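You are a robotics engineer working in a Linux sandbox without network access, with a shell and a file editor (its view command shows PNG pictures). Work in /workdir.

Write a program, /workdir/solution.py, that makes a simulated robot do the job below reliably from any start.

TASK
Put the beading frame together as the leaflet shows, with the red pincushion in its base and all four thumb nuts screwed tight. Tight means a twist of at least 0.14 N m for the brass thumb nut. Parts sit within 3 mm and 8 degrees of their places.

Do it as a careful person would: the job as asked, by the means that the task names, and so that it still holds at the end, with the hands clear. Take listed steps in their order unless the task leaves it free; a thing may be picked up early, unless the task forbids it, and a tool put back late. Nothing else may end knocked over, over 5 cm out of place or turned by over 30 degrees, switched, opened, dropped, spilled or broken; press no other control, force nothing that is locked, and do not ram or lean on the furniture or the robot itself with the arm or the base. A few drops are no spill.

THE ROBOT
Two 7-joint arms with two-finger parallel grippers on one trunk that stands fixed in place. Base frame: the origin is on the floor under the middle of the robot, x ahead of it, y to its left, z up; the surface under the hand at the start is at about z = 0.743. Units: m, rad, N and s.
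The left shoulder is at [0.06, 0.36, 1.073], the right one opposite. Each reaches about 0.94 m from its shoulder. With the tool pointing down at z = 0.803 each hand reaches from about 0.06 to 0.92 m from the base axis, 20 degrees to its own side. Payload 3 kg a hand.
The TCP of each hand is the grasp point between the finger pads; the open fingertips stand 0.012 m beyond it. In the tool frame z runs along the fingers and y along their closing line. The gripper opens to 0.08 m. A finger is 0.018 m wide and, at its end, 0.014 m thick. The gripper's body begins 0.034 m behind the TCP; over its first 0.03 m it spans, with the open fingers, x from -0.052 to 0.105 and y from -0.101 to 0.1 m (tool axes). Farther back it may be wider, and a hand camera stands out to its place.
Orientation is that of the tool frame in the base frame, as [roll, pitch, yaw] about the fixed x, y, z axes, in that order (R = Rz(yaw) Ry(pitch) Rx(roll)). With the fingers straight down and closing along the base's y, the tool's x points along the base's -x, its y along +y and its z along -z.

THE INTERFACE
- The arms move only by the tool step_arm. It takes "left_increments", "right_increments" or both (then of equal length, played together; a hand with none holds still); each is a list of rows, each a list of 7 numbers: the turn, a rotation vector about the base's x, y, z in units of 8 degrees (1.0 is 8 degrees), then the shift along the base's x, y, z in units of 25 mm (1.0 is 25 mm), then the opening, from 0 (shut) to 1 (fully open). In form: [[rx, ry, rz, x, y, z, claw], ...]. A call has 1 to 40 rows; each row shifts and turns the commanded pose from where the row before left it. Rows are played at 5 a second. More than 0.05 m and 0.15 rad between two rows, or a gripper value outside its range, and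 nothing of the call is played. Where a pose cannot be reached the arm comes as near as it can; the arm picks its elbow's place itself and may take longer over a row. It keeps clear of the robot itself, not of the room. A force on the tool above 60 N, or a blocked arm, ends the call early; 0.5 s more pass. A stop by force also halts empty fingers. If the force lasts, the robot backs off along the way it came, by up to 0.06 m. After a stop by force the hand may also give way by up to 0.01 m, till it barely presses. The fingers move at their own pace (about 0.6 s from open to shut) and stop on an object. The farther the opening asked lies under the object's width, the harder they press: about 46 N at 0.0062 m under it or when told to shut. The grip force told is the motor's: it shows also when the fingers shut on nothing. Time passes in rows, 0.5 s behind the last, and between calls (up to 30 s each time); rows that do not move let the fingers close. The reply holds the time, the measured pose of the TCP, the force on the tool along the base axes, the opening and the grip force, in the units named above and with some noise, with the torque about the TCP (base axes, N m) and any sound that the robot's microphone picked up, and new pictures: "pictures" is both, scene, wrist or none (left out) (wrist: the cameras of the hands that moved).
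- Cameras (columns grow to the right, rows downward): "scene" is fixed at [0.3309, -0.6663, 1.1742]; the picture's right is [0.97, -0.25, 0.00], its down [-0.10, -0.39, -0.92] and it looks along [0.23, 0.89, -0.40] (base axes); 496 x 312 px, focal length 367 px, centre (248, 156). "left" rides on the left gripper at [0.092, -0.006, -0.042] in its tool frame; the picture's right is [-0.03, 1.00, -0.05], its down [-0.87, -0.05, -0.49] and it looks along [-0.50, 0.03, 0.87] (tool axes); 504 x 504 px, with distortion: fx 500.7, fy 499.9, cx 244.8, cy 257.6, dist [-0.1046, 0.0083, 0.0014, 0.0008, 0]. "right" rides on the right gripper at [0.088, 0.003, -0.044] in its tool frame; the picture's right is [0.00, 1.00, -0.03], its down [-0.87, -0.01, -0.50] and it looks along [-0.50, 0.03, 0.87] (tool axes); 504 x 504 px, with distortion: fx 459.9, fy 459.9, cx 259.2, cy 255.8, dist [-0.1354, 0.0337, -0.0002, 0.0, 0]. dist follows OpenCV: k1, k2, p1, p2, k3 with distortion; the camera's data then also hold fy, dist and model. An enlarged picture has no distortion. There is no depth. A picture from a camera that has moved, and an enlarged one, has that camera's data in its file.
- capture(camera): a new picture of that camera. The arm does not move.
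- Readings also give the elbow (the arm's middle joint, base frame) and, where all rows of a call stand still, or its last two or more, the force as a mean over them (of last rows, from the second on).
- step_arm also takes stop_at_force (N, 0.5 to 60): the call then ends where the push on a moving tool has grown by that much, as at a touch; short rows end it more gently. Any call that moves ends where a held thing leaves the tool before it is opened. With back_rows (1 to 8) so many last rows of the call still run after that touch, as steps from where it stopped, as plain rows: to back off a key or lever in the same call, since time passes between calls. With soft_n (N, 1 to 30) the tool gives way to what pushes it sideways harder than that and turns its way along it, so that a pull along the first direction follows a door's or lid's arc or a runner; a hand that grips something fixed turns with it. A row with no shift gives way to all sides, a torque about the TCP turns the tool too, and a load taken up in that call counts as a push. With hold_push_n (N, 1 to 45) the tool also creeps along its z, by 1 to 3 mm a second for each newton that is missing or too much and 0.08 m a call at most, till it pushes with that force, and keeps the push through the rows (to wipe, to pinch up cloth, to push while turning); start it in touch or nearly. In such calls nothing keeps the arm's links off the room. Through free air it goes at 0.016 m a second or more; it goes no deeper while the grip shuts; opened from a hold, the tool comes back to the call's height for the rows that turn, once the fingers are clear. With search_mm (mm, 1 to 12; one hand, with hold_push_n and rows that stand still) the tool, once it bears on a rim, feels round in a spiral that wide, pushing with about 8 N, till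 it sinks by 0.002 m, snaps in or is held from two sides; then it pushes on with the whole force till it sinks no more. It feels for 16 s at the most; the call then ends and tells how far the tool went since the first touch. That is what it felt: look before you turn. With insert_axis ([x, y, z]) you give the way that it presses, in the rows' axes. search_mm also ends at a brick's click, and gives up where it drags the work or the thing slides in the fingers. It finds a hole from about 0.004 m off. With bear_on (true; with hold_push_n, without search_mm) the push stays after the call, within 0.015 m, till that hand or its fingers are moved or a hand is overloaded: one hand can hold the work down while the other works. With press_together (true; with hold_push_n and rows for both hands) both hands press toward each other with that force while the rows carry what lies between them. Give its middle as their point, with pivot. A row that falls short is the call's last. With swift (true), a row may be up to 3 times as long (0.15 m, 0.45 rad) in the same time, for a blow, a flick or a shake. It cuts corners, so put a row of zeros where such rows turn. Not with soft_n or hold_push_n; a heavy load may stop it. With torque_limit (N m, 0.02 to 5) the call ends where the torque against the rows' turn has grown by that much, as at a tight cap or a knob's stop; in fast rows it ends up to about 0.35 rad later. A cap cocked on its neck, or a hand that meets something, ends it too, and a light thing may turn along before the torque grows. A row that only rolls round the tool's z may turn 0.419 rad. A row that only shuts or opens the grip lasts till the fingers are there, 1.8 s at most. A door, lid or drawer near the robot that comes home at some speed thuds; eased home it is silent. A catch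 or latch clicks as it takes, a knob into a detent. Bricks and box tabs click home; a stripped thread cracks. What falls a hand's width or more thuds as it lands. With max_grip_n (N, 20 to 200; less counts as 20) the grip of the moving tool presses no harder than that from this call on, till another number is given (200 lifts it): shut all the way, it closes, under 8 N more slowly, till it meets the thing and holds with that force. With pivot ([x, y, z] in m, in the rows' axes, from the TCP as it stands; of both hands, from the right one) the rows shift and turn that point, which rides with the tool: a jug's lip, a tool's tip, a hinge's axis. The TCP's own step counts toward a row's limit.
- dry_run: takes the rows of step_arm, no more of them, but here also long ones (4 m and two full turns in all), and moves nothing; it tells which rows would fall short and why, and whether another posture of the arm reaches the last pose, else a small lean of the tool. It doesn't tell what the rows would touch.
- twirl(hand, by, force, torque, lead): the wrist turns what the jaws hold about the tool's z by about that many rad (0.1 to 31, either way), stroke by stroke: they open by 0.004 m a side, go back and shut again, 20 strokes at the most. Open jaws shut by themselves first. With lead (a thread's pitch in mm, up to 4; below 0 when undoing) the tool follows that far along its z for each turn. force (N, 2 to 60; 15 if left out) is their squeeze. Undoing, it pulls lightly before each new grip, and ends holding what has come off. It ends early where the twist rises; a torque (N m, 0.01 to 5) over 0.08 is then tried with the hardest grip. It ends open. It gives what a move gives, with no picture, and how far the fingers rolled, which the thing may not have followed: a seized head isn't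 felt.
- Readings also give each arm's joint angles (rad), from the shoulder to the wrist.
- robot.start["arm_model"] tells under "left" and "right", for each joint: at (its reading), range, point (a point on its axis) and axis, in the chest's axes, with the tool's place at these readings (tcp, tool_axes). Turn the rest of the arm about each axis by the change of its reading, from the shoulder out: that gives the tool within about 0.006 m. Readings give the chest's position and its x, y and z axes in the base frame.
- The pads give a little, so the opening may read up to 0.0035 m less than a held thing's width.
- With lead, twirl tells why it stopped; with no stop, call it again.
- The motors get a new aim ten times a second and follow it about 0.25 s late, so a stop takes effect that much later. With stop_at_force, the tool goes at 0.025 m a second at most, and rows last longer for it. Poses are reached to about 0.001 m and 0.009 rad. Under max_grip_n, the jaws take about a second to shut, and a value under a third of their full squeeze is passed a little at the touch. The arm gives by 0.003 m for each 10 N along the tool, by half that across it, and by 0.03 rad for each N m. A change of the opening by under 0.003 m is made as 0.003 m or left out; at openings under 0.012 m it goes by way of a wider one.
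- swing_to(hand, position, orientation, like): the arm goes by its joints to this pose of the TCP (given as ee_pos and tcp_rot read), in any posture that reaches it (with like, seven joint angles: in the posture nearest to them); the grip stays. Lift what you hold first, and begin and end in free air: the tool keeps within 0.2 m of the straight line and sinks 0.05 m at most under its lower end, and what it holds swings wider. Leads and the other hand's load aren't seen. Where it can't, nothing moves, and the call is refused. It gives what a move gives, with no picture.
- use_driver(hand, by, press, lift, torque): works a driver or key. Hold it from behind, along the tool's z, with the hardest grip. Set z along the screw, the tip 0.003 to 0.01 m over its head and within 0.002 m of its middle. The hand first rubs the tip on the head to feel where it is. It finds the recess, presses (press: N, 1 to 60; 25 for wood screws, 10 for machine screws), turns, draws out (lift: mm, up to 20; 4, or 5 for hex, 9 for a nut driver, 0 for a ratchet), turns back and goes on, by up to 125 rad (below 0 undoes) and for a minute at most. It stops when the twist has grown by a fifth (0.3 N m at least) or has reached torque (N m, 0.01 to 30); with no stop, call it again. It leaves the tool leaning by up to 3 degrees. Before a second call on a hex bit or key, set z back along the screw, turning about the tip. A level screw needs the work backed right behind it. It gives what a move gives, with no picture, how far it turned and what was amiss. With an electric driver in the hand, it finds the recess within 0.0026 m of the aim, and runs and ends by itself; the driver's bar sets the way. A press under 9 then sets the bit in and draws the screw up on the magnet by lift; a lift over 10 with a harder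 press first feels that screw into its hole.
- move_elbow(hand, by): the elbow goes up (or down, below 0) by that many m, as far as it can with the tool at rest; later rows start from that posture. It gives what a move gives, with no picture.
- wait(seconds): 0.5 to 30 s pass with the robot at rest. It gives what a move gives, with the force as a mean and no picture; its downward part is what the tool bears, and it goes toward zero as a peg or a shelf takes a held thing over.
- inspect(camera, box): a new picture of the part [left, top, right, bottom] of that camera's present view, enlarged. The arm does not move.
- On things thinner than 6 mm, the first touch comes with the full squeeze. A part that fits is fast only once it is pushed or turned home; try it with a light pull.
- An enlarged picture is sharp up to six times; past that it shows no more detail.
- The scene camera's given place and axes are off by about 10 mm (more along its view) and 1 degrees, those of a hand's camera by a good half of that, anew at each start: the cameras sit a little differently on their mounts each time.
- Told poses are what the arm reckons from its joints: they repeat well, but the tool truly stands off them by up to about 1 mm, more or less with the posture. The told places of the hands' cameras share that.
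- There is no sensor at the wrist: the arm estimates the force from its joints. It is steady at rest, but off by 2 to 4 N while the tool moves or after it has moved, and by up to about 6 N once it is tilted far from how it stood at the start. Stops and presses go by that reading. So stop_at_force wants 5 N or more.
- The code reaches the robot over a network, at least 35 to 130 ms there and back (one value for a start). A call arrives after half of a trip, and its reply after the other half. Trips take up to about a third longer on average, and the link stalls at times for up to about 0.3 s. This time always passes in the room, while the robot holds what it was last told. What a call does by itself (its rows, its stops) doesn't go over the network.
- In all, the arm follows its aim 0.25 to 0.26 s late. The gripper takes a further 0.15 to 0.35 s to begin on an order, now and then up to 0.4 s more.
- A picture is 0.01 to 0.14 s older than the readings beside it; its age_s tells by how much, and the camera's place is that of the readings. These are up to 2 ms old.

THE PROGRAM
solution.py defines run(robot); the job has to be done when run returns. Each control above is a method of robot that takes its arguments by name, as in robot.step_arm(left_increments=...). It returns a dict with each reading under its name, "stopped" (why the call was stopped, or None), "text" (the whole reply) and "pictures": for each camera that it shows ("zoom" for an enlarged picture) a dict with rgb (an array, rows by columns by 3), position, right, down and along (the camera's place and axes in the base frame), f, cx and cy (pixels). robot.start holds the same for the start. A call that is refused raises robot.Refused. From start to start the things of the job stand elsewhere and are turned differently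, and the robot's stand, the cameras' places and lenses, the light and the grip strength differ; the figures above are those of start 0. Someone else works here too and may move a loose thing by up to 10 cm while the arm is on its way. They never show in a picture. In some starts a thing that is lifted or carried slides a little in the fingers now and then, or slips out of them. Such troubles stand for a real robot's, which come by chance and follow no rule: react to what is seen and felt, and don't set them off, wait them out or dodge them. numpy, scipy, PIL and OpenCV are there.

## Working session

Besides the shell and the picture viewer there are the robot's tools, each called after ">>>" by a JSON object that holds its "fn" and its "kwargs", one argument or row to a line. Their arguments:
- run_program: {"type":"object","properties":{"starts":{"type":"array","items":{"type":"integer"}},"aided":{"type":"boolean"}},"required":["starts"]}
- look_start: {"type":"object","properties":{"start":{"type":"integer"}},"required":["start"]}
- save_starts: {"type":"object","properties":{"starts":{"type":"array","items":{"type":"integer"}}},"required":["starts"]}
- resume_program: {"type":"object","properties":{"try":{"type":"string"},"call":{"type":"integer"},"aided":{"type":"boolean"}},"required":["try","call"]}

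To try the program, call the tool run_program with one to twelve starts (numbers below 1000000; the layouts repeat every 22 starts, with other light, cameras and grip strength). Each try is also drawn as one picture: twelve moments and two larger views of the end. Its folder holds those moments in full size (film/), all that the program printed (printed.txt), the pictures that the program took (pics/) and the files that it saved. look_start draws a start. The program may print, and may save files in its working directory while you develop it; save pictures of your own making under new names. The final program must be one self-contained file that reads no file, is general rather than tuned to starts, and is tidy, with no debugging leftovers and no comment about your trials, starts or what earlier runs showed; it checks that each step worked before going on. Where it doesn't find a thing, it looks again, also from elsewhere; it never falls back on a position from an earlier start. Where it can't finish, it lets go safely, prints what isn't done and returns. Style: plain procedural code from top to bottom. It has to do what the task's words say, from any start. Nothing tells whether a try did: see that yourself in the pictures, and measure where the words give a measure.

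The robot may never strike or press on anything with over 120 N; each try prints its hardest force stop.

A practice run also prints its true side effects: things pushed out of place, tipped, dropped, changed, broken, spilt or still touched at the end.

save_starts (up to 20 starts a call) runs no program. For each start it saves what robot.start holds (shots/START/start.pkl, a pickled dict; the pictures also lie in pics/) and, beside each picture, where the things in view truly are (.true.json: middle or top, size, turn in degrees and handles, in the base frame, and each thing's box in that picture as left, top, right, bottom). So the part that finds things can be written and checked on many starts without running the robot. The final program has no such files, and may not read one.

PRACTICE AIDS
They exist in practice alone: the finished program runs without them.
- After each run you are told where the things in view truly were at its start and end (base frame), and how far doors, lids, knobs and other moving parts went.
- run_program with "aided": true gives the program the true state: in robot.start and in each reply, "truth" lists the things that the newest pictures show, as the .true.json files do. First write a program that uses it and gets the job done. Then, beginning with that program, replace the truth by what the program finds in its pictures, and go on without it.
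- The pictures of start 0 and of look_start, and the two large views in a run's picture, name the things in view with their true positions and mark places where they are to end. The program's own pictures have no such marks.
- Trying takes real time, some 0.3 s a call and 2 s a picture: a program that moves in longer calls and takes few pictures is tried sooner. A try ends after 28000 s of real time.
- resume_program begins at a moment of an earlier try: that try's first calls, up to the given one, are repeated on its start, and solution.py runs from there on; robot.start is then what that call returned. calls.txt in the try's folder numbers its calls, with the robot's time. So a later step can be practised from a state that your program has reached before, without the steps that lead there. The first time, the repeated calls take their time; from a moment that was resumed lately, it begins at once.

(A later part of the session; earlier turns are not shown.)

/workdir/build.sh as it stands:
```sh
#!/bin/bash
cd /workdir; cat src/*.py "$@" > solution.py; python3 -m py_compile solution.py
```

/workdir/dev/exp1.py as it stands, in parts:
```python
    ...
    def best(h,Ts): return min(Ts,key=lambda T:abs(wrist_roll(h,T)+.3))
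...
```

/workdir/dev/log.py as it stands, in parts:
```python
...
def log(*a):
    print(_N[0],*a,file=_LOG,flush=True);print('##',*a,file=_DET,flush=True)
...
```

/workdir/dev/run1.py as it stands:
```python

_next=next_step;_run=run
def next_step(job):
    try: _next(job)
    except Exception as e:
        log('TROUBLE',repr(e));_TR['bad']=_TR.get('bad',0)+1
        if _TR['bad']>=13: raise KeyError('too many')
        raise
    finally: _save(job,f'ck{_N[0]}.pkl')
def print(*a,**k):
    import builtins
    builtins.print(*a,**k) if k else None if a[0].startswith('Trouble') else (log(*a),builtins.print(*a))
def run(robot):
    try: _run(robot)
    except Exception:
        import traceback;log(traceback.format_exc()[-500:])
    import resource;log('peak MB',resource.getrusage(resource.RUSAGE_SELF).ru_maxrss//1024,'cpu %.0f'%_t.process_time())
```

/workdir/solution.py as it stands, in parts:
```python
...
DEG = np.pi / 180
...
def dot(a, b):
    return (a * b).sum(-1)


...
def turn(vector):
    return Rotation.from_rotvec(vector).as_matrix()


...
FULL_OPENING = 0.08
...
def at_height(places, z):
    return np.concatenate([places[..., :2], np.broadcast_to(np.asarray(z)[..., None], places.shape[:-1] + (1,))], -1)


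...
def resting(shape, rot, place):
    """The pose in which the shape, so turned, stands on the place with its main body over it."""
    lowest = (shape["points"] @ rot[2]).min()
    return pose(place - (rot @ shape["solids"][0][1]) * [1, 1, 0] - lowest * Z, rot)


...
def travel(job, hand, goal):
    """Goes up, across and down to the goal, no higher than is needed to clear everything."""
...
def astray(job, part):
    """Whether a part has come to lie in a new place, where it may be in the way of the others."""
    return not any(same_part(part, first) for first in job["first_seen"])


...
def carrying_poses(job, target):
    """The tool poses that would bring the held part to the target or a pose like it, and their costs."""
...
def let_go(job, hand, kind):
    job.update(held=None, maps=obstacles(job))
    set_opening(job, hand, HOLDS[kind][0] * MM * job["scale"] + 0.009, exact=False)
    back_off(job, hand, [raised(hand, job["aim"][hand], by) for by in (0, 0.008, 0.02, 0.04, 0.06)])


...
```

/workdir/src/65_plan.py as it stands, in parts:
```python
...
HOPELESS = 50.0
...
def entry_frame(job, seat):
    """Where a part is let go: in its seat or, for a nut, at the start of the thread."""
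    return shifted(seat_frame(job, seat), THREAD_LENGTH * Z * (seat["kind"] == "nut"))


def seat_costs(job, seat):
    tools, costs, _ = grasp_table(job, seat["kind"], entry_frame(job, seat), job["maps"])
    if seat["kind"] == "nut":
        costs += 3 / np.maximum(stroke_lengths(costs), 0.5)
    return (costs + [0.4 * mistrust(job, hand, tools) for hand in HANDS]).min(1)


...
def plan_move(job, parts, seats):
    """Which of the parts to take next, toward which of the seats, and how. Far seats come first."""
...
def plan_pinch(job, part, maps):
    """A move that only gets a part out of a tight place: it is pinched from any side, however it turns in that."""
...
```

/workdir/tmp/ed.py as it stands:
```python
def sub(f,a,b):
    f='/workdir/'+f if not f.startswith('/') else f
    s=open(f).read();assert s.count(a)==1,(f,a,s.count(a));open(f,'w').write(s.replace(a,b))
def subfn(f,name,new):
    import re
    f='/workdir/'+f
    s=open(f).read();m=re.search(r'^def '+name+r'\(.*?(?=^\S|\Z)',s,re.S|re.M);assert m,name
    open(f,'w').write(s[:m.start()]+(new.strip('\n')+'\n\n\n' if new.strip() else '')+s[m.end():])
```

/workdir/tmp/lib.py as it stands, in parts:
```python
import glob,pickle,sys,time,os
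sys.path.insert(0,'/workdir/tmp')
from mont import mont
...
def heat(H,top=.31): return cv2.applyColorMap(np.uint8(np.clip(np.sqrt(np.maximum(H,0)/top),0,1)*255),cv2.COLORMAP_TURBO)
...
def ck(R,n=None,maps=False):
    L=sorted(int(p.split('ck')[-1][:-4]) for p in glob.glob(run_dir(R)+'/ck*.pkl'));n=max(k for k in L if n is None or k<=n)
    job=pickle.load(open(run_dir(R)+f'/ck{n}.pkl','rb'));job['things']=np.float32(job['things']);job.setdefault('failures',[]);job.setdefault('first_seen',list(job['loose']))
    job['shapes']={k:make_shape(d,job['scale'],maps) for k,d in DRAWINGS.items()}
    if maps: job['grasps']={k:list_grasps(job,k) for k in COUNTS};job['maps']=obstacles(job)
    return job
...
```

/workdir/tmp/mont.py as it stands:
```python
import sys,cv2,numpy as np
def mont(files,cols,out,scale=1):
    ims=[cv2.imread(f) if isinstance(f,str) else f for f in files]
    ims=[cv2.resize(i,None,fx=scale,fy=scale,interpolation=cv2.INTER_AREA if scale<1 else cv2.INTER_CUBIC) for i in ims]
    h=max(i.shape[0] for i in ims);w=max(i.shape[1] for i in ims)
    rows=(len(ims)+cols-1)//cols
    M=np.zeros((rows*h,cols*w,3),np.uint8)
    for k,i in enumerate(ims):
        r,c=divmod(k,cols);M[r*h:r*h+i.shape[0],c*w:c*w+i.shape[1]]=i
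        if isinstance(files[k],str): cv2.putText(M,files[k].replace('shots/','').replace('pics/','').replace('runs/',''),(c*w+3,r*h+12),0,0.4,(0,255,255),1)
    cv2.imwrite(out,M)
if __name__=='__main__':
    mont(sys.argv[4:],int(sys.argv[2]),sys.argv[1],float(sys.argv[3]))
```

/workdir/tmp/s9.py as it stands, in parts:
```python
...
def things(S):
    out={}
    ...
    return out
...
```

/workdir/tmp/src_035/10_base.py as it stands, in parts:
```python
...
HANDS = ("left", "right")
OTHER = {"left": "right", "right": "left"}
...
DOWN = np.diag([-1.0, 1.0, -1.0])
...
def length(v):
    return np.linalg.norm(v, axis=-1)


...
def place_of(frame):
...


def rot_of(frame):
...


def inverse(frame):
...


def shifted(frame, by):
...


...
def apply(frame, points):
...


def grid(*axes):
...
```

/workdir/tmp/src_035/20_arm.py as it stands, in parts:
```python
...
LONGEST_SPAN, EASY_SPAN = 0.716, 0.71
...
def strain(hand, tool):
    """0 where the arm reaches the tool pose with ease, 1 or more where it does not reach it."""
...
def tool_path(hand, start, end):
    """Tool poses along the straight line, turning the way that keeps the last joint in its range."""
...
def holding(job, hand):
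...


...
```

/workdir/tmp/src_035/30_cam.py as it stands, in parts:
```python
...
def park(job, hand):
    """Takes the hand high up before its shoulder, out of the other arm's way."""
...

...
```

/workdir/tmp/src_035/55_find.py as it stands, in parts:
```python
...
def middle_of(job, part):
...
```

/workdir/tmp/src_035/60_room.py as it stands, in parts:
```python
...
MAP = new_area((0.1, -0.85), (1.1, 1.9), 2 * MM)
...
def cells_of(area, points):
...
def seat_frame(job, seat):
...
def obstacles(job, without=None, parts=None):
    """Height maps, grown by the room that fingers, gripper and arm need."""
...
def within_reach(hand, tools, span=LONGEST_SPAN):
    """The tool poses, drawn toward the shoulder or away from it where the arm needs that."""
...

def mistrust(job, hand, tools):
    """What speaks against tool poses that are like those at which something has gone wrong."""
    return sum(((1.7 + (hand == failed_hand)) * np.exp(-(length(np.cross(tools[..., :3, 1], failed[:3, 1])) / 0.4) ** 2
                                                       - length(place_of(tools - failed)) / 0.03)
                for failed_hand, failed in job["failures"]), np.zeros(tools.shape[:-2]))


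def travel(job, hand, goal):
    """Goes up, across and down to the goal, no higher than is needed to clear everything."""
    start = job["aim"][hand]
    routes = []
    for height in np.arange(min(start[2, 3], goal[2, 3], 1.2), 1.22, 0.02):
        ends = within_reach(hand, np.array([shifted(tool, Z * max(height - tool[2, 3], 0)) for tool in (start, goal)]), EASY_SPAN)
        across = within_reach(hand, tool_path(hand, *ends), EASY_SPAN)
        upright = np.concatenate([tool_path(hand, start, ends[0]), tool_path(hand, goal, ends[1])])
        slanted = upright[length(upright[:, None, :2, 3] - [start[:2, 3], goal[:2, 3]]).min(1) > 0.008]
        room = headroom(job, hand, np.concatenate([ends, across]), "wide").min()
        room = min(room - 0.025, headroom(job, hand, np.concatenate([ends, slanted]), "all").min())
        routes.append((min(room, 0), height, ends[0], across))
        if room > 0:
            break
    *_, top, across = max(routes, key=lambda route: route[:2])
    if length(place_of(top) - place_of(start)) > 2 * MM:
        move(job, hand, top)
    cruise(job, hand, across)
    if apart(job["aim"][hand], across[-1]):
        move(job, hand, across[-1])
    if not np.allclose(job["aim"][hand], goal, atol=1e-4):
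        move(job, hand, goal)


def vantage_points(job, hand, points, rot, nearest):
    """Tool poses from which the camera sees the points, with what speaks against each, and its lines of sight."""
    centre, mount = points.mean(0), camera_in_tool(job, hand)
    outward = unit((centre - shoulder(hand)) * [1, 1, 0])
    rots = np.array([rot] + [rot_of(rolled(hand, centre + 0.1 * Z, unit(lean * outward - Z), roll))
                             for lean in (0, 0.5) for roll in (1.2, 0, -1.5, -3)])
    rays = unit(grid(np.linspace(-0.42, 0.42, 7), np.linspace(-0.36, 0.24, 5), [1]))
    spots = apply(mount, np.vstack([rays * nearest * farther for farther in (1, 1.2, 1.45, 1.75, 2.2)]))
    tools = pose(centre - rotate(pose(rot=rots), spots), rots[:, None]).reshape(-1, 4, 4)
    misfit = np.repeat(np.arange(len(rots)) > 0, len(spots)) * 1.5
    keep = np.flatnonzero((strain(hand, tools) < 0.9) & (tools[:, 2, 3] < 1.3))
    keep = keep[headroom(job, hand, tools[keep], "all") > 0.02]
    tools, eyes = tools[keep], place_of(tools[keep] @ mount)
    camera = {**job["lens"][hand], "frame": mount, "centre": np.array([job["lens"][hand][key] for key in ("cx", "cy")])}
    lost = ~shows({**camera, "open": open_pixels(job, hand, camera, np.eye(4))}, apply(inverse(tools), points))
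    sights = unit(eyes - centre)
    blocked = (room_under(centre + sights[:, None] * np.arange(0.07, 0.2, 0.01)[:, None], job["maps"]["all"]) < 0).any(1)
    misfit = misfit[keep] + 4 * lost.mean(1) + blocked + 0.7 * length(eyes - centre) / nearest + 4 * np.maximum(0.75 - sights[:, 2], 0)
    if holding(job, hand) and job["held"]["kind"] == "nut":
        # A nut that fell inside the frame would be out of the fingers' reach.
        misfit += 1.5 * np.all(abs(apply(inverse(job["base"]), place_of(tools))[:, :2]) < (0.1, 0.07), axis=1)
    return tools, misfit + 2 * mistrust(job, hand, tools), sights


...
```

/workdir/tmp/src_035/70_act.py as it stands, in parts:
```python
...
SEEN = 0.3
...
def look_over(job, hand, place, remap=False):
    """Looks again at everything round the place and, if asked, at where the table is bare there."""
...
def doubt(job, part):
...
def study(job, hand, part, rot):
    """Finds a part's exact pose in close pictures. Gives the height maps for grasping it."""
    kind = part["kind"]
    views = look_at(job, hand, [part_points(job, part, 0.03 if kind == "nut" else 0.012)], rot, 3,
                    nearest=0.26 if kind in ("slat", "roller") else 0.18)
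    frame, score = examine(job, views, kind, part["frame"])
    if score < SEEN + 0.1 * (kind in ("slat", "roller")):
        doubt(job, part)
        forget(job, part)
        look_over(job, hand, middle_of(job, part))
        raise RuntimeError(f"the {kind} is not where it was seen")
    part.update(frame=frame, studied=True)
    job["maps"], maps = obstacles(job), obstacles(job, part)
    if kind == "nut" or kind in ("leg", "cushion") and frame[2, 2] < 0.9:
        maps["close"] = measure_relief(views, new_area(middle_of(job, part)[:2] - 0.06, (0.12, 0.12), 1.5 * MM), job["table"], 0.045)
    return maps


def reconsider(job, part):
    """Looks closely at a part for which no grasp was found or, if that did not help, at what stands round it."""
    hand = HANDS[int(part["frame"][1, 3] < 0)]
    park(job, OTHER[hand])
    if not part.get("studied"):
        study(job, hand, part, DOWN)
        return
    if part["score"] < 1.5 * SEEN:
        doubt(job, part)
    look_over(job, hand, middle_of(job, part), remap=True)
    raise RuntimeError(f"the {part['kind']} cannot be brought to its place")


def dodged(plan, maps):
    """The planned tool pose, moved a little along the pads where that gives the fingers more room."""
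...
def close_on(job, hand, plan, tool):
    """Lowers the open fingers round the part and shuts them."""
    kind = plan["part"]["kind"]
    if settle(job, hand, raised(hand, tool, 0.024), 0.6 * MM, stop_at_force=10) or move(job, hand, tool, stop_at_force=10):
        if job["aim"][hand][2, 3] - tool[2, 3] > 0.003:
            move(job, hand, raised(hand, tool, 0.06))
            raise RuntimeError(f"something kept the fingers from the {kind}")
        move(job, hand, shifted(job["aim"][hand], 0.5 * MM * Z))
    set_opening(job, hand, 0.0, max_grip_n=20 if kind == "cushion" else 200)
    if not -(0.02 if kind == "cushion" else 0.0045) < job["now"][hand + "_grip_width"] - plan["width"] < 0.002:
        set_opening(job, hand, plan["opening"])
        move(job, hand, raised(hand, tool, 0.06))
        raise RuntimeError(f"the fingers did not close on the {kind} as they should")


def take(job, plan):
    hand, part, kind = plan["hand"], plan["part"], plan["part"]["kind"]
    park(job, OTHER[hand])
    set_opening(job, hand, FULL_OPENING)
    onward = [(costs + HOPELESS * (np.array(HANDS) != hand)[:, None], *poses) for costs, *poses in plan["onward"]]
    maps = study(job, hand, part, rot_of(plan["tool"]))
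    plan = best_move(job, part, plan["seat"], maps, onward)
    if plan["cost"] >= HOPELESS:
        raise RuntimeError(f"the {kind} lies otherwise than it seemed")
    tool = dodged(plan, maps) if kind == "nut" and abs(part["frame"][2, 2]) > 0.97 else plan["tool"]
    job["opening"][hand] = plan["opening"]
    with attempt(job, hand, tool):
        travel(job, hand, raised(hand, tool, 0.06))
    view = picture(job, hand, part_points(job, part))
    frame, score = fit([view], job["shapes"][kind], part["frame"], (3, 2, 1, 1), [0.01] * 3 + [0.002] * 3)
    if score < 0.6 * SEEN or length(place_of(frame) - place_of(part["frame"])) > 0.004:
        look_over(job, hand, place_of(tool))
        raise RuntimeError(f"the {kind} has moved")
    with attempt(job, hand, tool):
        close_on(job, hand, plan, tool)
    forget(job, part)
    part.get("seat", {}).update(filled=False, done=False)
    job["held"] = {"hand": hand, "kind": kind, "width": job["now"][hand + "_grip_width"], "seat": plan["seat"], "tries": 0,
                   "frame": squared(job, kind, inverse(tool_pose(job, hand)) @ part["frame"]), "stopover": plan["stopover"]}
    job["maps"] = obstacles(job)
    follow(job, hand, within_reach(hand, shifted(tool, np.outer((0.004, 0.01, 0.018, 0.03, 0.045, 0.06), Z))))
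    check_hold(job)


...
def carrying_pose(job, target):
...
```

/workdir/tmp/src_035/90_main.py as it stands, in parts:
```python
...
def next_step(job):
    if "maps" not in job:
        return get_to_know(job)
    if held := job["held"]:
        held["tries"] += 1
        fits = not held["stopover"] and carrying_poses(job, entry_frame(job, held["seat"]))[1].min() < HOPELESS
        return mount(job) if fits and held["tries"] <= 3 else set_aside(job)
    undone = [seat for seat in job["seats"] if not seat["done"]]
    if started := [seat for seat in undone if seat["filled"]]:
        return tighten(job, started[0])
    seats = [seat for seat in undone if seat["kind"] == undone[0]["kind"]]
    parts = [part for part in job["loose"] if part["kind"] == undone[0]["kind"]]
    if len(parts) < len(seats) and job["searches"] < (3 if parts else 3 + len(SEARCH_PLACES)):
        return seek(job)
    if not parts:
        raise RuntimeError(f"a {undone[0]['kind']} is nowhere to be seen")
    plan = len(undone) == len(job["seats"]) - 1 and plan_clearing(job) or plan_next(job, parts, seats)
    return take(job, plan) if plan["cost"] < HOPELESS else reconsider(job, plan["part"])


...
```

```bash
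cd /workdir && cat tmp/ed.py && cat > tmp/e40.py <<'EOF'
import sys; sys.path.insert(0,'/workdir/tmp')
from ed import *
sub('60_room','''def mistrust(job, hand, tools):
    """What speaks against tool poses that are like those at which something has gone wrong."""
    return sum(((1.7 + (hand == failed_hand)) * np.exp(-(length(np.cross(tools[..., :3, 1], failed[:3, 1])) / 0.4) ** 2
                                                       - length(place_of(tools - failed)) / 0.03)
                for failed_hand, failed in job["failures"]), np.zeros(tools.shape[:-2]))
''','''def mistrust(job, hand, tools, radius=0.03):
    """What speaks against tool poses that are like those at which something has gone wrong."""
    return sum(((1.7 + (hand == failed_hand)) * np.exp(-(length(np.cross(tools[..., :3, 1], failed[:3, 1])) / 0.4) ** 2
                                                       - length(place_of(tools - failed)) / radius)
                for failed_hand, failed in job["failures"]), np.zeros(tools.shape[:-2]))


def risk_of_loss(job, hand, tools):
    """From 0 to 1: how far a held nut hangs over places that fingers cannot get at, in or behind the frame or among tall things."""
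    if not holding(job, hand) or job["held"]["kind"] != "nut":
        return np.zeros(tools.shape[:-2])
    local = apply(inverse(job["base"]), place_of(tools)[..., None, :] - np.outer((0, 0.05, 0.1), X))
    inside = np.min((0.15, 0.12) - abs(local[..., :2]), axis=-1).max(-1)
    tall = job["maps"]["things"][cells_of(MAP, place_of(tools))] - job["table"] - 0.02
    return np.clip(np.maximum(inside, tall) / 0.06, 0, 1)


def skirting(job, hand, path):
    """The path, bowed round the places where the load could be lost."""
    if risk_of_loss(job, hand, path).sum() < 2:
        return path
    share, pulls = np.linspace(0, 1, len(path) + 1)[1:, None], grid(*[np.linspace(-0.25, 0.25, 11)] * 2, [0])
    paths = shifted(path, 4 * share * (1 - share) * pulls[:, None])
    steps = length(np.gradient(place_of(paths), axis=1))
    return paths[np.argmin((steps * (0.15 + risk_of_loss(job, hand, paths) + 5 * (strain(hand, paths) > 0.9))).sum(1))]
''')
sub('60_room','across = within_reach(hand, tool_path(hand, *ends), EASY_SPAN)','across = within_reach(hand, skirting(job, hand, tool_path(hand, *ends)), EASY_SPAN)')
sub('60_room','''    if holding(job, hand) and job["held"]["kind"] == "nut":
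        # A nut that fell inside the frame would be out of the fingers' reach.
        misfit += 1.5 * np.all(abs(apply(inverse(job["base"]), place_of(tools))[:, :2]) < (0.1, 0.07), axis=1)
    return tools, misfit + 2 * mistrust(job, hand, tools), sights''','''    return tools, misfit + 1.5 * risk_of_loss(job, hand, tools) + 2 * mistrust(job, hand, tools, 0.1), sights''')
subfn('70_act','reconsider','''def reconsider(job, part, seat):
    """No move was found: looks at the part closely, then pinches it out of its place or else maps anew what is in the way."""
    seat_free = seat_costs(job, seat).min() < HOPELESS
    place = middle_of(job, part) if seat_free else place_of(seat_frame(job, seat))
    hand = HANDS[int(place[1] < 0)]
    if seat_free:
        park(job, OTHER[hand])
        first_look, maps = "close_score" not in part, study(job, hand, part, DOWN)
        if first_look:
            return None
        if part["close_score"] < 1.25 * SEEN:
            doubt(job, part)
        elif (plan := plan_pinch(job, part, maps))["cost"] < HOPELESS:
            return pick(job, plan)
    look_over(job, hand, place, remap=True)
    raise RuntimeError(f"the {part['kind']} cannot be brought to its place")
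''')
sub('70_act','part.update(frame=frame, studied=True)','part.update(frame=frame, close_score=score)')
sub('70_act','''    if not -(0.02 if kind == "cushion" else 0.0045) < job["now"][hand + "_grip_width"] - plan["width"] < 0.002:
''','''    least = 0.006 if plan.get("rough") else plan["width"] - (0.02 if kind == "cushion" else 0.0045)
    if not least < job["now"][hand + "_grip_width"] < plan["width"] + 0.002:
''')
sub('70_act','''def take(job, plan):
    hand, part''','''def take(job, plan):
    """Looks at the part closely, chooses the grasp anew and picks the part up."""
    hand, part''')
sub('70_act','''    tool = dodged(plan, maps) if kind == "nut" and abs(part["frame"][2, 2]) > 0.97 else plan["tool"]
    job["opening"]''','''    pick(job, {**plan, "tool": dodged(plan, maps)} if kind == "nut" and abs(part["frame"][2, 2]) > 0.97 else plan)


def pick(job, plan):
    """Makes sure that the part still lies there, grasps it and lifts it."""
    hand, tool, part, kind = plan["hand"], plan["tool"], plan["part"], plan["part"]["kind"]
    park(job, OTHER[hand])
    job["opening"]''')
sub('90_main','fits = not held["stopover"] and','fits = held["seat"] and not held["stopover"] and')
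sub('90_main','reconsider(job, plan["part"])','reconsider(job, plan["part"], plan["seat"])')
sub('90_main','''    if not parts:
        raise''','''    if not parts:
        job.update(searches=0, mistaken=job["mistaken"][::2])
        raise''')
EOF
python tmp/e40.py; grep -n "studied" src/*.py dev/*.py; cat src/55_find.py | sed -n 95,280p
```

```text
def sub(f,a,b):
    f='/workdir/'+f if not f.startswith('/') else f
    s=open(f).read();assert s.count(a)==1,(f,a,s.count(a));open(f,'w').write(s.replace(a,b))
def subfn(f,name,new):
    import re
    f='/workdir/'+f
    s=open(f).read();m=re.search(r'^def '+name+r'\(.*?(?=^\S|\Z)',s,re.S|re.M);assert m,name
    open(f,'w').write(s[:m.start()]+(new.strip('\n')+'\n\n\n' if new.strip() else '')+s[m.end():])
src/70_act.py:110:    part.update(frame=frame, studied=True)
src/70_act.py:121:    if not part.get("studied"):
    for rise in rises:
        total = sum(warped(np.dstack([redness(view), view["open"]]),
                           level_mapping(view, job["table"] + rise) @ area["mapping"], area["counts"]) for view in views)
        share = total[..., 0] / (total[..., 1] + 0.5)
        scores.append(cv2.GaussianBlur(share, (0, 0), 6) - 1.3 * cv2.GaussianBlur(share, (0, 0), 15))
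    best, level = np.max(scores, axis=0), np.argmax(scores, axis=0)
    return [at_height(cell_places(area)[cell], job["table"] + rises[level[cell]])
            for cell in zip(*peaks(best, 21, 12)) if best[cell] > 0.06]


def red_middle(views, place):
    """Where the lines of sight to the middles of the red patches round the place meet."""
    for _ in range(3):
        sums, pull = 0.02 * np.eye(3), 0.02 * place
        for view in views:
            eye, red = place_of(view["frame"]), redness(view)
            pixels = np.argwhere(red > 0.5)[:, ::-1]
            pixels = pixels[length(pixels - project(view, place)) < 0.03 * view["f"] / length(place - eye)]
            if len(pixels) > 20:
                sight = unit(on_level(view, (pixels.min(0) + pixels.max(0) + 2 * pixels.mean(0)) / 4, place[2]) - eye)
                sums, pull = sums + np.eye(3) - np.outer(sight, sight), pull + eye - dot(eye, sight) * sight
        place = np.linalg.solve(sums, pull)
    return place


def red_match(views, shape, frame):
    """From 0 to 1: how well the red in the pictures covers the pincushion's ball and nothing else round it."""
    both, either = 0.0, 1.0
    for view in views:
        eye, middle = apply(inverse(frame), place_of(view["frame"])), shape["solids"][0][1]
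        rays = unit(middle + rotate(inverse(frame) @ view["frame"], grid(*[np.linspace(-0.033, 0.033, 20)] * 2, [0])) - eye)
        points = eye + rays * (length(middle - eye) + np.linspace(-0.04, 0.015, 23))[:, None, None]
        ball, wood = (distance_to(solids, points) < 0 for solids in (shape["solids"][:1], shape["solids"][1:]))
        ends = apply(frame, points[-1])
        expected, seen = (ball > np.cumsum(wood, axis=0)).any(0), sample(redness(view), project(view, ends)) > 0.5
        covered = 0.35 * (ball.any(0) & ~expected & ~seen)
        both += ((expected & seen) + covered)[shows(view, ends)].sum()
        either += ((expected | seen) + covered)[shows(view, ends)].sum()
    return float(np.clip((both / either - 0.35) / 0.35, 0, 1))


def colour_match(views, kind, shape, frame):
    """From 0 to 1: how well the pictures show the colour of that kind of part at the pose."""
    if kind == "cushion":
        return red_match(views, shape, frame)
    _, middle, half = shape["solids"][0]
    points = apply(frame, middle + grid(*[(-0.6, 0.6)] * 3) * half)
    seen = [sample(view["rgb"], pixels)[in_picture(view, pixels)] for view in views for pixels in [project(view, points)]]
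    red, green, blue = np.vstack(seen + [np.zeros((1, 3))]).T + 5.0
    if kind == "nut":
        fits = (green > 1.7 * blue) & (red > 0.95 * green) & (red < 2.3 * green) | (np.minimum(red, green) > 215)
    elif kind == "roller":
        fits = (red < 1.35 * green) & (green < 1.25 * red) & (green < 1.8 * blue) & (blue < 1.25 * green) & (green > 45)
    elif kind == "base":
        fits = red > 0.9 * green
    else:
        fits = (red > green) & (green > 1.08 * blue) & (red < 2.2 * green) & (red > 45)
    return min(1.0, 1.8 * fits.mean())


def views_of(views, place, count=5):
    """The pictures that show the place from nearest."""
    showing = [view for view in views if shows(view, place, 12)]
    return sorted(showing, key=lambda view: length(place_of(view["frame"]) - place))[:count]


def refit(views, shape, frame, score, reaches):
    """Tries a poor fit again from poses round it, since a fallen part may lean on something."""
    pivot, best = pose(shape["solids"][0][1]), (frame, score)
    changes = np.vstack([side * np.diag([0.25] * 3 + [0.007] * 3) for side in (-1, 1)])
    for _ in range(3):
        if best[1] < 2 * SEEN:
            best = max([best] + [fit(views, shape, guess, reaches, [0.2] * 3 + [0.008] * 3, pivot=pivot)
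                                 for guess in nudged(best[0] @ pivot, changes) @ inverse(pivot)], key=lambda found: found[1])
    return best if best[1] > max(score + 0.1, 1.5 * SEEN) else (frame, score)


def search(job, views, kinds, corner, size):
    """Sightings of parts of those kinds in that region of the table, the most convincing first."""
    area, table = new_area(corner, size, 2 * MM), job["table"]
    levels = table + np.arange(0.008, 0.09, 0.005)
    spectra, sightings = edge_spectra(views, area, table, levels), []
    for place in match_red(job, views, area) if "cushion" in kinds else ():
        if len(near := views_of(views, place, 4)) > 1:
            sightings.append(dict(zip(("frame", "score"), examine(job, near, "cushion", pose(place - 0.019 * Z))), kind="cushion"))
    for kind in [kind for kind in kinds if kind != "cushion"]:
        shape = job["shapes"][kind]
        guesses = match_studs(job, views, area) if kind == "leg" else []
        for tilt, headings in RESTS[kind]:
            same = FOLDS[kind] if tilt == 0 or kind in ("slat", "roller") else 1
            rots = turn(np.arange(0, 1 / same, 1 / headings)[:, None] * 2 * np.pi * Z) @ turn(tilt * DEG * X)
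            matches = [(score * colour_match(views_of(views, place_of(frame)), kind, shape, frame), frame)
                       for score, frame in match_outline(shape, rots, spectra, area, table, levels)]
            guesses += [frame for _, frame in sorted(matches, key=lambda match: -match[0])[:COUNTS.get(kind, 0) + 6]]
        for guess in guesses:
            near = views_of(views, place_of(guess))
            frame, score = fit(near, shape, guess, (6, 5, 4, 3, 2, 2), SLACK[kind])
            likelihood = 0.88 if kind == "nut" and frame[2, 2] < 0.95 else 1.0
            sightings.append({"kind": kind, "frame": frame, "score": likelihood * score * colour_match(near, kind, shape, frame)})
    return ranked(sightings)


def ranked(sightings):
    return sorted(sightings, key=lambda sighting: -sighting["score"])


def improved(job, views, sighting):
    """The sighting or, for a weak one of a long part, a more convincing one in which the part leans."""
    kind, near = sighting["kind"], views_of(views, place_of(sighting["frame"]))
    if FOLDS[kind] == 24 or sighting["score"] > 1.5 * SEEN:
        return sighting
    frame, score = refit(near, job["shapes"][kind], sighting["frame"], sighting["score"], (6, 5, 4, 3, 2, 2))
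    score *= 0.65 * colour_match(near, kind, job["shapes"][kind], frame)
    return {"kind": kind, "frame": frame, "score": score} if score > sighting["score"] else sighting


def overlaps(job, part, other):
    """Whether two parts would take up the same room."""
    for one, two in ((part, other), (other, part)):
        _, middle, half = job["shapes"][one["kind"]]["solids"][0]
        core = middle + grid(*(np.linspace(-1, 1, 9) * (size - 0.003) for size in half)) * 0.85
        if (distance_to(job["shapes"][two["kind"]]["solids"], apply(inverse(two["frame"]) @ one["frame"], core)) < 0).any():
            return True
    return False


def distinct(job, sightings, known):
    """The sightings that collide neither with a known part nor with a more convincing sighting."""
    kept = []
    for sighting in sightings:
        if not any(overlaps(job, sighting, other) for other in known + kept):
            kept.append(sighting)
    return kept


def levelled(job, kind, frame):
    """A round part's pose with a level x axis, and exactly upright or upside down where it nearly is."""
    if FOLDS[kind] < 24:
        return frame
    axis, middle = frame[:3, 2], job["shapes"][kind]["solids"][0][1]
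    tilt = np.arccos(np.round(axis[2]) if abs(axis[2]) > 0.97 else axis[2])
    rot = turn(np.arctan2(axis[0], -axis[1]) * Z) @ turn(tilt * X)
    return pose(apply(frame, middle) - rot @ middle, rot)


def mark_bonus(job, views, kind, frame):
    """Positive where a nut's hole or the pincushion's green button shows as the pose has it, else negative."""
    shape = job["shapes"][kind]
    if kind == "nut":
        facing = [view for view in views if dot(unit(place_of(frame) - place_of(view["frame"])), frame[:3, 2]) > 0.3]
        return 0.6 * (fit(facing, rims_only(shape), frame, (1, 0.7), [0.001] * 6)[1] - 0.3) if facing else 0.0
    if kind == "cushion":
        button = apply(frame, shape["solids"][-1][1] + ring(8) * 0.003)
        colours = np.vstack([np.float32(sample(view["rgb"], project(view, button))) for view in views])
        return 0.2 * np.mean(colours[:, 1] > colours[:, 0])
    return 0.0


def examine(job, views, kind, guess):
    """The exact pose of a part in close pictures, and how well they confirm it. Tries the ways it may lie."""
    shape = job["shapes"][kind]
    middle = shape["solids"][0][1]
    guesses = [guess]
    if FOLDS[kind] == 24:
        rots = [turn(heading * Z) @ turn(tilt * DEG * X) for tilt, count in RESTS[kind]
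                for heading in np.arange(count) * 2 * np.pi / count]
        place = red_middle(views, apply(guess, middle)) if kind == "cushion" else apply(guess, middle)
        floors = [max(job["table"], place[2] + ((shape["points"] - middle) @ rot[2]).min()) for rot in rots]
        guesses += [resting(shape, rot, at_height(place, floor)) for rot, floor in zip(rots, floors)]
    elif kind == "roller":
        guesses += [guess @ pose(rot=turn(roll * DEG * X)) for roll in range(20, 180, 20)]
    rough = sorted((fit(views, shape, frame, (7, 5, 3, 2, 1.5), SLACK[kind]) for frame in guesses), key=lambda found: -found[1])
    guesses = [frame for frame, _ in rough[:5]]
    if kind == "nut":
        guesses += [frame @ pose(middle, turn(np.pi * X)) for frame in guesses]
    fine = [fit(views, shape, frame, (3, 2, 1.5, 1, 0.7, 0.7), SLACK[kind]) for frame in guesses]
    frame, score = max(fine, key=lambda found: found[1] + mark_bonus(job, views, kind, found[0]))
    if FOLDS[kind] == 24:
        frame, score = fit(views, shape, levelled(job, kind, frame), (2, 1.5, 1, 0.7), [1e-6] * 3 + [0.003] * 3)
    elif score < 1.5 * SEEN:
        frame, score = refit(views, shape, frame, score, (7, 5, 3, 2, 1.5, 1, 0.7, 0.7))
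    return frame, score * colour_match(views, kind, shape, frame)

Traceback (most recent call last):
  File "/workdir/tmp/e40.py", line 3, in <module>
    sub('60_room','''def mistrust(job, hand, tools):
    ~~~^^^^^^^^^^^^^^^^^^^^^^^^^^^^^^^^^^^^^^^^^^^^^
  File "/workdir/tmp/ed.py", line 3, in sub
    s=open(f).read();assert s.count(a)==1,(f,a,s.count(a));open(f,'w').write(s.replace(a,b))
      ~~~~^^^
FileNotFoundError: [Errno 2] No such file or directory: '/workdir/60_room'
```

```bash
cd /workdir && sed -i -E "s/(sub|subfn)\('([0-9]+_[a-z]+)'/\1('src\/\2.py'/; s/mistaken=job\[\"mistaken\"\]\[::2\]/mistaken=[]/" tmp/e40.py && python tmp/e40.py; grep -n "studied" src/*.py dev/*.py; ./build.sh; cat tmp/q26.py; sed -n 1,60p tmp/lib.py
```

```text
from lib import *
from multiprocessing import Pool
cv2.setNumThreads(1)
def one(R):
    job=ck(R,None,True);rng=np.random.default_rng(0);job['loose']=[];job['failures']=[];job['maps']=maps=obstacles(job)
    seat=min([s for s in job['seats'] if s['kind']=='nut'],key=lambda s:seat_frame(job,s)[0,3]);seat.update(filled=False,done=False);job['maps']=maps=obstacles(job)
    st=list_stopovers(job,'nut',maps);goal=[(seat_costs(job,seat),)];onward=goal
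    for _ in range(3):
        later=np.min([o[0] for o in onward],axis=0);onward=goal+[(p+(t+later).min(),d,r) for d,r,p,t in st]
    im=cv2.resize(heat(np.maximum(job['things'],maps['parts'])-job['table']),None,fx=2,fy=2)//2;out=[]
    while len(out)<60:
        l=rng.uniform([-.2,-.17],[.2,.17]);d=np.max(abs(l)-np.array([.12,.09])*job['scale'])
        if d<.014: continue
        p=at_height(apply(job['base'],[*l,0]),job['table'])
        if job['things'][cells_of(MAP,p)]>job['table']+.035: continue
        tilt=rng.choice([0,180,90]);part={'kind':'nut','frame':resting(job['shapes']['nut'],turn(rng.uniform(0,6.3)*Z)@turn(tilt*DEG*X),p)}
        a=best_move(job,part,seat,maps,onward)['cost']<HOPELESS;t0=time.time();b=a or plan_pinch(job,part,maps)['cost']<HOPELESS
        out.append((a,b));c=cells_of(MAP,p);cv2.circle(im,(2*int(c[1]),2*int(c[0])),5,(0,255,0) if a else (0,255,255) if b else (255,255,255),-1 if tilt!=90 else 1)
    c=cells_of(MAP,place_of(job['base']));print(R,np.mean(out,0),flush=True)
    return im[2*c[0]-200:2*c[0]+200,2*c[1]-240:2*c[1]+240][::-1,::-1]
if __name__=='__main__':
    with Pool(2) as P: I=P.map(one,['034_start133','034_start142','034_start156','034_start171','029_start12','029_start7'],1)
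    cv2.imwrite('a.png',np.vstack([np.hstack(I[:3]),np.hstack(I[3:])]))
import glob,pickle,sys,time,os
sys.path.insert(0,'/workdir/tmp')
from mont import mont
for _f in sorted(glob.glob('/workdir/src/*.py')): exec(compile(open(_f).read(),_f,'exec'))
np.set_printoptions(precision=3,suppress=True,linewidth=200)
def load(s,name='data.pkl'): return pickle.load(open(sorted(glob.glob(f'/workdir/runs/*_start{s}/{name}'))[-1],'rb'))
def bgr(v): return v['rgb'][...,::-1].copy()
def overlay(v,items,k=1):
    im=cv2.resize(bgr(v),None,fx=k,fy=k,interpolation=cv2.INTER_CUBIC)
    for sh,f in items:
        P=visible_edges(sh,f,place_of(v['frame']))[0]
        for q in project(v,P):
            if abs(q).max()<2000: cv2.circle(im,tuple((((q+.5)*k-.5)*16).astype(int).tolist()),14,(0,255,0),-1,cv2.LINE_AA,4)
    return im
def paramfit(groups,draw,p,reaches=(2,1.5,1,1,.6,.6)):
    p=np.array(p,float)
    for reach in reaches:
        A=[];b=[];w=[]
        for gi,g in enumerate(groups):
            views,f,s=g;sh=make_shape(draw(p+1e-4),s);D=[(make_shape(draw(p+1e-4+1e-6*e),s)['points']-sh['points'])/1e-9 for e in np.eye(len(p))]
            for v,P,N,off,pl,px in collect_edges(views,sh,f,reach*MM):
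                idx=length(apply(inverse(f),P)[:,None]-sh['points']).argmin(1)
                r=np.zeros((len(P),len(p)+6*len(groups)));r[:,:len(p)]=np.array([dot(rotate(f,d[idx]),N) for d in D]).T
                r[:,len(p)+6*gi:len(p)+6*gi+6]=motion_rows(P,N,f);A.append(r);b.append(off);w.append(pl)
        st=robust_step(np.vstack(A),np.concatenate(b),np.concatenate(w),.3*reach*MM,np.r_[[.002]*len(p),np.tile([.03]*3+[.002]*3,len(groups))],0)
        p+=st[:len(p)]*1e3
        for gi,g in enumerate(groups): g[1]=nudged(g[1],st[len(p)+6*gi:len(p)+6*gi+6])
    return p
def data(S):
    D=load(S);job=D['job']
    for v in D['survey']+D['cal']+[v for n in D['near'] for v in n[2]]: v['frame']=v['told']@job['mount_error'][v['hand']];job['held']=None;job['now']={h+'_grip_width':.08 for h in HANDS};v['open']=open_pixels(job,v['hand'],v,v['frame']@inverse(camera_in_tool(job,v['hand'])))
    job['shapes']={k:make_shape(d,job['scale'],True) for k,d in DRAWINGS.items()}
    return D,job
def heat(H,top=.31): return cv2.applyColorMap(np.uint8(np.clip(np.sqrt(np.maximum(H,0)/top),0,1)*255),cv2.COLORMAP_TURBO)
def ortho(views,z,cell=.005):
    P=cell_places(new_area((.1,-.85),(1.1,1.9),cell));A=[]
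    for v in views:
        px=project(v,at_height(P,z));a=sample(bgr(v).astype(np.float32),px);a[~in_picture(v,px)]=np.nan;A.append(a)
    import warnings;warnings.simplefilter('ignore')
    return np.uint8(np.nan_to_num(np.nanmedian(A,0)))
NAMES={'cushion':'red pincushion','leg':'frame leg','slat':'side slat','roller':'taped roller','nut':'brass thumb nut'}
TC={'cushion':9,'leg':36,'slat':0,'roller':0,'nut':0}
def terr(job,truth,p):
    c=apply(p['frame'],Z*TC[p['kind']]*MM*job['scale']);d=[length(c-t['centre']) for t in truth[NAMES[p['kind']]]]
    return int(np.argmin(d)),min(d)*1e3
def run_dir(R): return glob.glob(f'/workdir/runs/{R}')[0]
def views(R,a=0,b=1e9):
    V=[]
    if os.path.exists(run_dir(R)+'/views.pkl'): V=pickle.load(open(run_dir(R)+'/views.pkl','rb'))
    else:
        F=open(run_dir(R)+'/views.seq','rb')
        while F.peek(1): V.append(pickle.load(F))
    V=[v for v in V if a<=v['n']<=b]
    for v in V:
        v['rgb']=cv2.imdecode(v['rgb'],1);h,w=v['rgb'].shape[:2];v['open']=np.float32(np.unpackbits(v['open'])[:h*w].reshape(h,w))
    return {v['n']:v for v in V}
def ck(R,n=None,maps=False):
    L=sorted(int(p.split('ck')[-1][:-4]) for p in glob.glob(run_dir(R)+'/ck*.pkl'));n=max(k for k in L if n is None or k<=n)
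    job=pickle.load(open(run_dir(R)+f'/ck{n}.pkl','rb'));job['things']=np.float32(job['things']);job.setdefault('failures',[]);job.setdefault('first_seen',list(job['loose']))
    job['shapes']={k:make_shape(d,job['scale'],maps) for k,d in DRAWINGS.items()}
```

```bash
cd /workdir/tmp && cat > q27.py <<'EOF'
from lib import *
from multiprocessing import Pool
cv2.setNumThreads(1)
def one(R):
    job=ck(R,None,True);job['loose']=[];job['failures']=[]
    seats=[s for s in job['seats'] if s['kind']=='nut']
    for s in seats: s.update(filled=False,done=False)
    job['maps']=maps=obstacles(job)
    im=cv2.resize(heat(np.maximum(job['things'],maps['parts'])-job['table']),None,fx=1,fy=1)//2
    nuts=[p for p in job['first_seen'] if p['kind']=='nut']
    def px(p): c=cells_of(MAP,p);return int(c[1]),int(c[0])
    T=0
    for s,p,col in zip(seats,nuts,[(255,255,255),(0,255,0),(0,255,255),(255,0,255)]):
        plan=plan_move(job,[p],[s]);h=plan['hand']
        job['held']={'hand':h,'kind':'nut','frame':inverse(plan['tool'])@p['frame'],'width':.026,'stopover':()};job['now'][h+'_grip_width']=.026;job['aim'][h]=plan['tool']
        if plan['stopover']: job['held']=None;continue
        goal=carrying_pose(job,entry_frame(job,s))
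        box=grid(*[(-.02,.02)]*3)+place_of(seat_frame(job,s))
        tools,misfit,sights=vantage_points(job,h,box,rot_of(goal),.15);ch=[]
        for _ in range(2):
            ch.insert(0,misfit.argmin());misfit=misfit+2.5*np.exp(-length(sights-sights[ch[0]])/.3)
        W=[shifted(plan['tool'],.16*Z),*tools[ch],shifted(goal,.06*Z)]
        for a,b in zip(W,W[1:]):
            t0=time.time();P=skirting(job,h,tool_path(h,a,b));T=max(T,time.time()-t0)
            cv2.polylines(im,[np.array([px(q) for q in [place_of(a),*place_of(P)]])],False,col,1,cv2.LINE_AA);cv2.circle(im,px(place_of(b)),3,col,-1)
        job['held']=None
    c=cells_of(MAP,place_of(job['base']));print(R,T,flush=True)
    return cv2.resize(im[c[0]-180:c[0]+100,c[1]-200:c[1]+200][::-1,::-1],None,fx=1.3,fy=1.3)
if __name__=='__main__':
    with Pool(2) as P: I=P.map(one,['034_start133','034_start142','034_start156','034_start171','029_start12','029_start7'],1)
    cv2.imwrite('a.png',np.vstack([np.hstack(I[:3]),np.hstack(I[3:])]))
EOF
python q27.py
```

```text
034_start133 0.013046026229858398
034_start156 0.009824991226196289
034_start171 0.007115840911865234
034_start142 0.012699365615844727
029_start12 0
029_start7 0
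```

View /workdir/tmp/a.png

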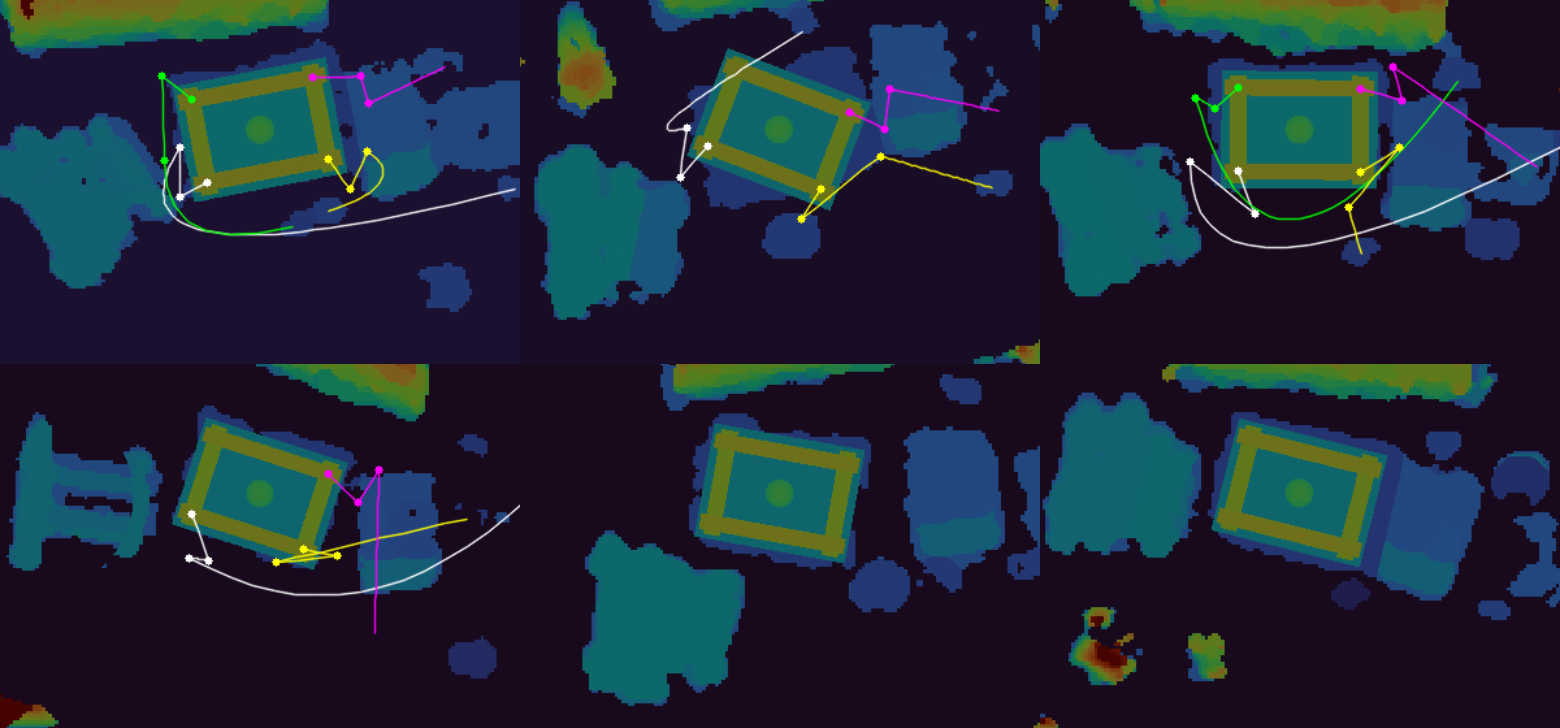

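```bash
cd /workdir && cat > dev/tight.py <<'EOF'

_rng=np.random.default_rng(int(_os.getcwd().split('start')[-1]))
_mount=mount;_TG={'seen':set(),'force':False}
def mount(job):
    held=job['held'];n=sum(s['filled'] for s in job['seats'] if s['kind']=='nut')
    if held['kind']=='nut' and n in (1,3) and n not in _TG['seen']:
        _TG['seen'].add(n);hand=held['hand'];held['stopover']=(1,);best=None
        for _ in range(1500):
            l=_rng.uniform([-.16,-.13],[.16,.13]);d=np.max(abs(l)-np.array([.12,.09])*job['scale']);p=at_height(apply(job['base'],[*l,0]),job['table'])
            if not .016<d<.03 or p[0]>job['base'][0,3] or job['things'][cells_of(MAP,p)]>job['table']+.012: continue
            tilt=_rng.choice([0,75,90,100]);h=_rng.choice([.002,.02,.05,.09])
            f=shifted(resting(job['shapes']['nut'],turn(_rng.uniform(0,6.3)*Z)@turn(tilt*DEG*X),p),h*Z)
            c=carrying_poses(job,f)[1].min()
            if c<HOPELESS:
                c=.1*c+30*h+(2 if tilt==0 else 0)
                if best is None or c<best[0]: best=(c,f,tilt,h,d)
        if best:
            log('DROP',place_of(best[1])*1e3,best[2:]);travel(job,hand,carrying_pose(job,best[1]));let_go(job,hand,'nut')
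            job.update(last_seen=place_of(best[1]),searches=0);job['opening'][hand]=FULL_OPENING;_TG['force']=True
            raise RuntimeError('forced drop')
        held['stopover']=()
    return _mount(job)
_plan_next=plan_next
def plan_next(job,parts,seats):
    odd=[p for p in parts if astray(job,p) and length(place_of(p['frame']-job['base']))<.22]
    if _TG['force'] and odd:
        plan=_plan_next(job,odd[:1],seats);log('normal cost %.1f'%plan['cost']);return {**plan,'cost':99}
    return _plan_next(job,parts,seats)
_plan_pinch=plan_pinch
def plan_pinch(job,part,maps):
    keep=list(job['failures']);_TG['force']=False
    for _ in range(int(_rng.integers(1,4))):
        p=_plan_pinch(job,part,maps);job['failures'].append((p['hand'],p['tool']))
    job['failures']=keep
    log('PINCH',p['hand'],place_of(p['tool'])*1e3,'cost %.1f tilt %.0f w %.0f open %.0f'%(p['cost'],np.arccos(min(1,-p['tool'][2,2]))/DEG,p['width']*1e3,p['opening']*1e3),'axis.y %.2f'%dot(p['tool'][:3,1],part['frame'][:3,2]))
    return p
EOF
./build.sh dev/log.py dev/run1.py dev/tight.py && python -c "import ast;ast.parse(open('solution.py').read())" && cat tmp/brief.sh; df -h /workdir | tail -1; du -sh runs
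```

```text
#!/bin/bash
cd /workdir/runs; R=${1:-$(ls | tail -1 | cut -d_ -f1)}
for d in ${R}_*; do echo "== $d $(grep -o 'real [0-9]*' $d/log.txt | tail -1)"; grep -E "TROUBLE|heard|first touch|Error|peak|done|together|stopover" $d/log.txt | sed 's/RuntimeError//;s/  */ /g;s/\[ /[/g;s/, approached as far as the arm can//' | cut -c1-150; done
/dev/vda        252G   17G   65G  21% /
15G	runs
```

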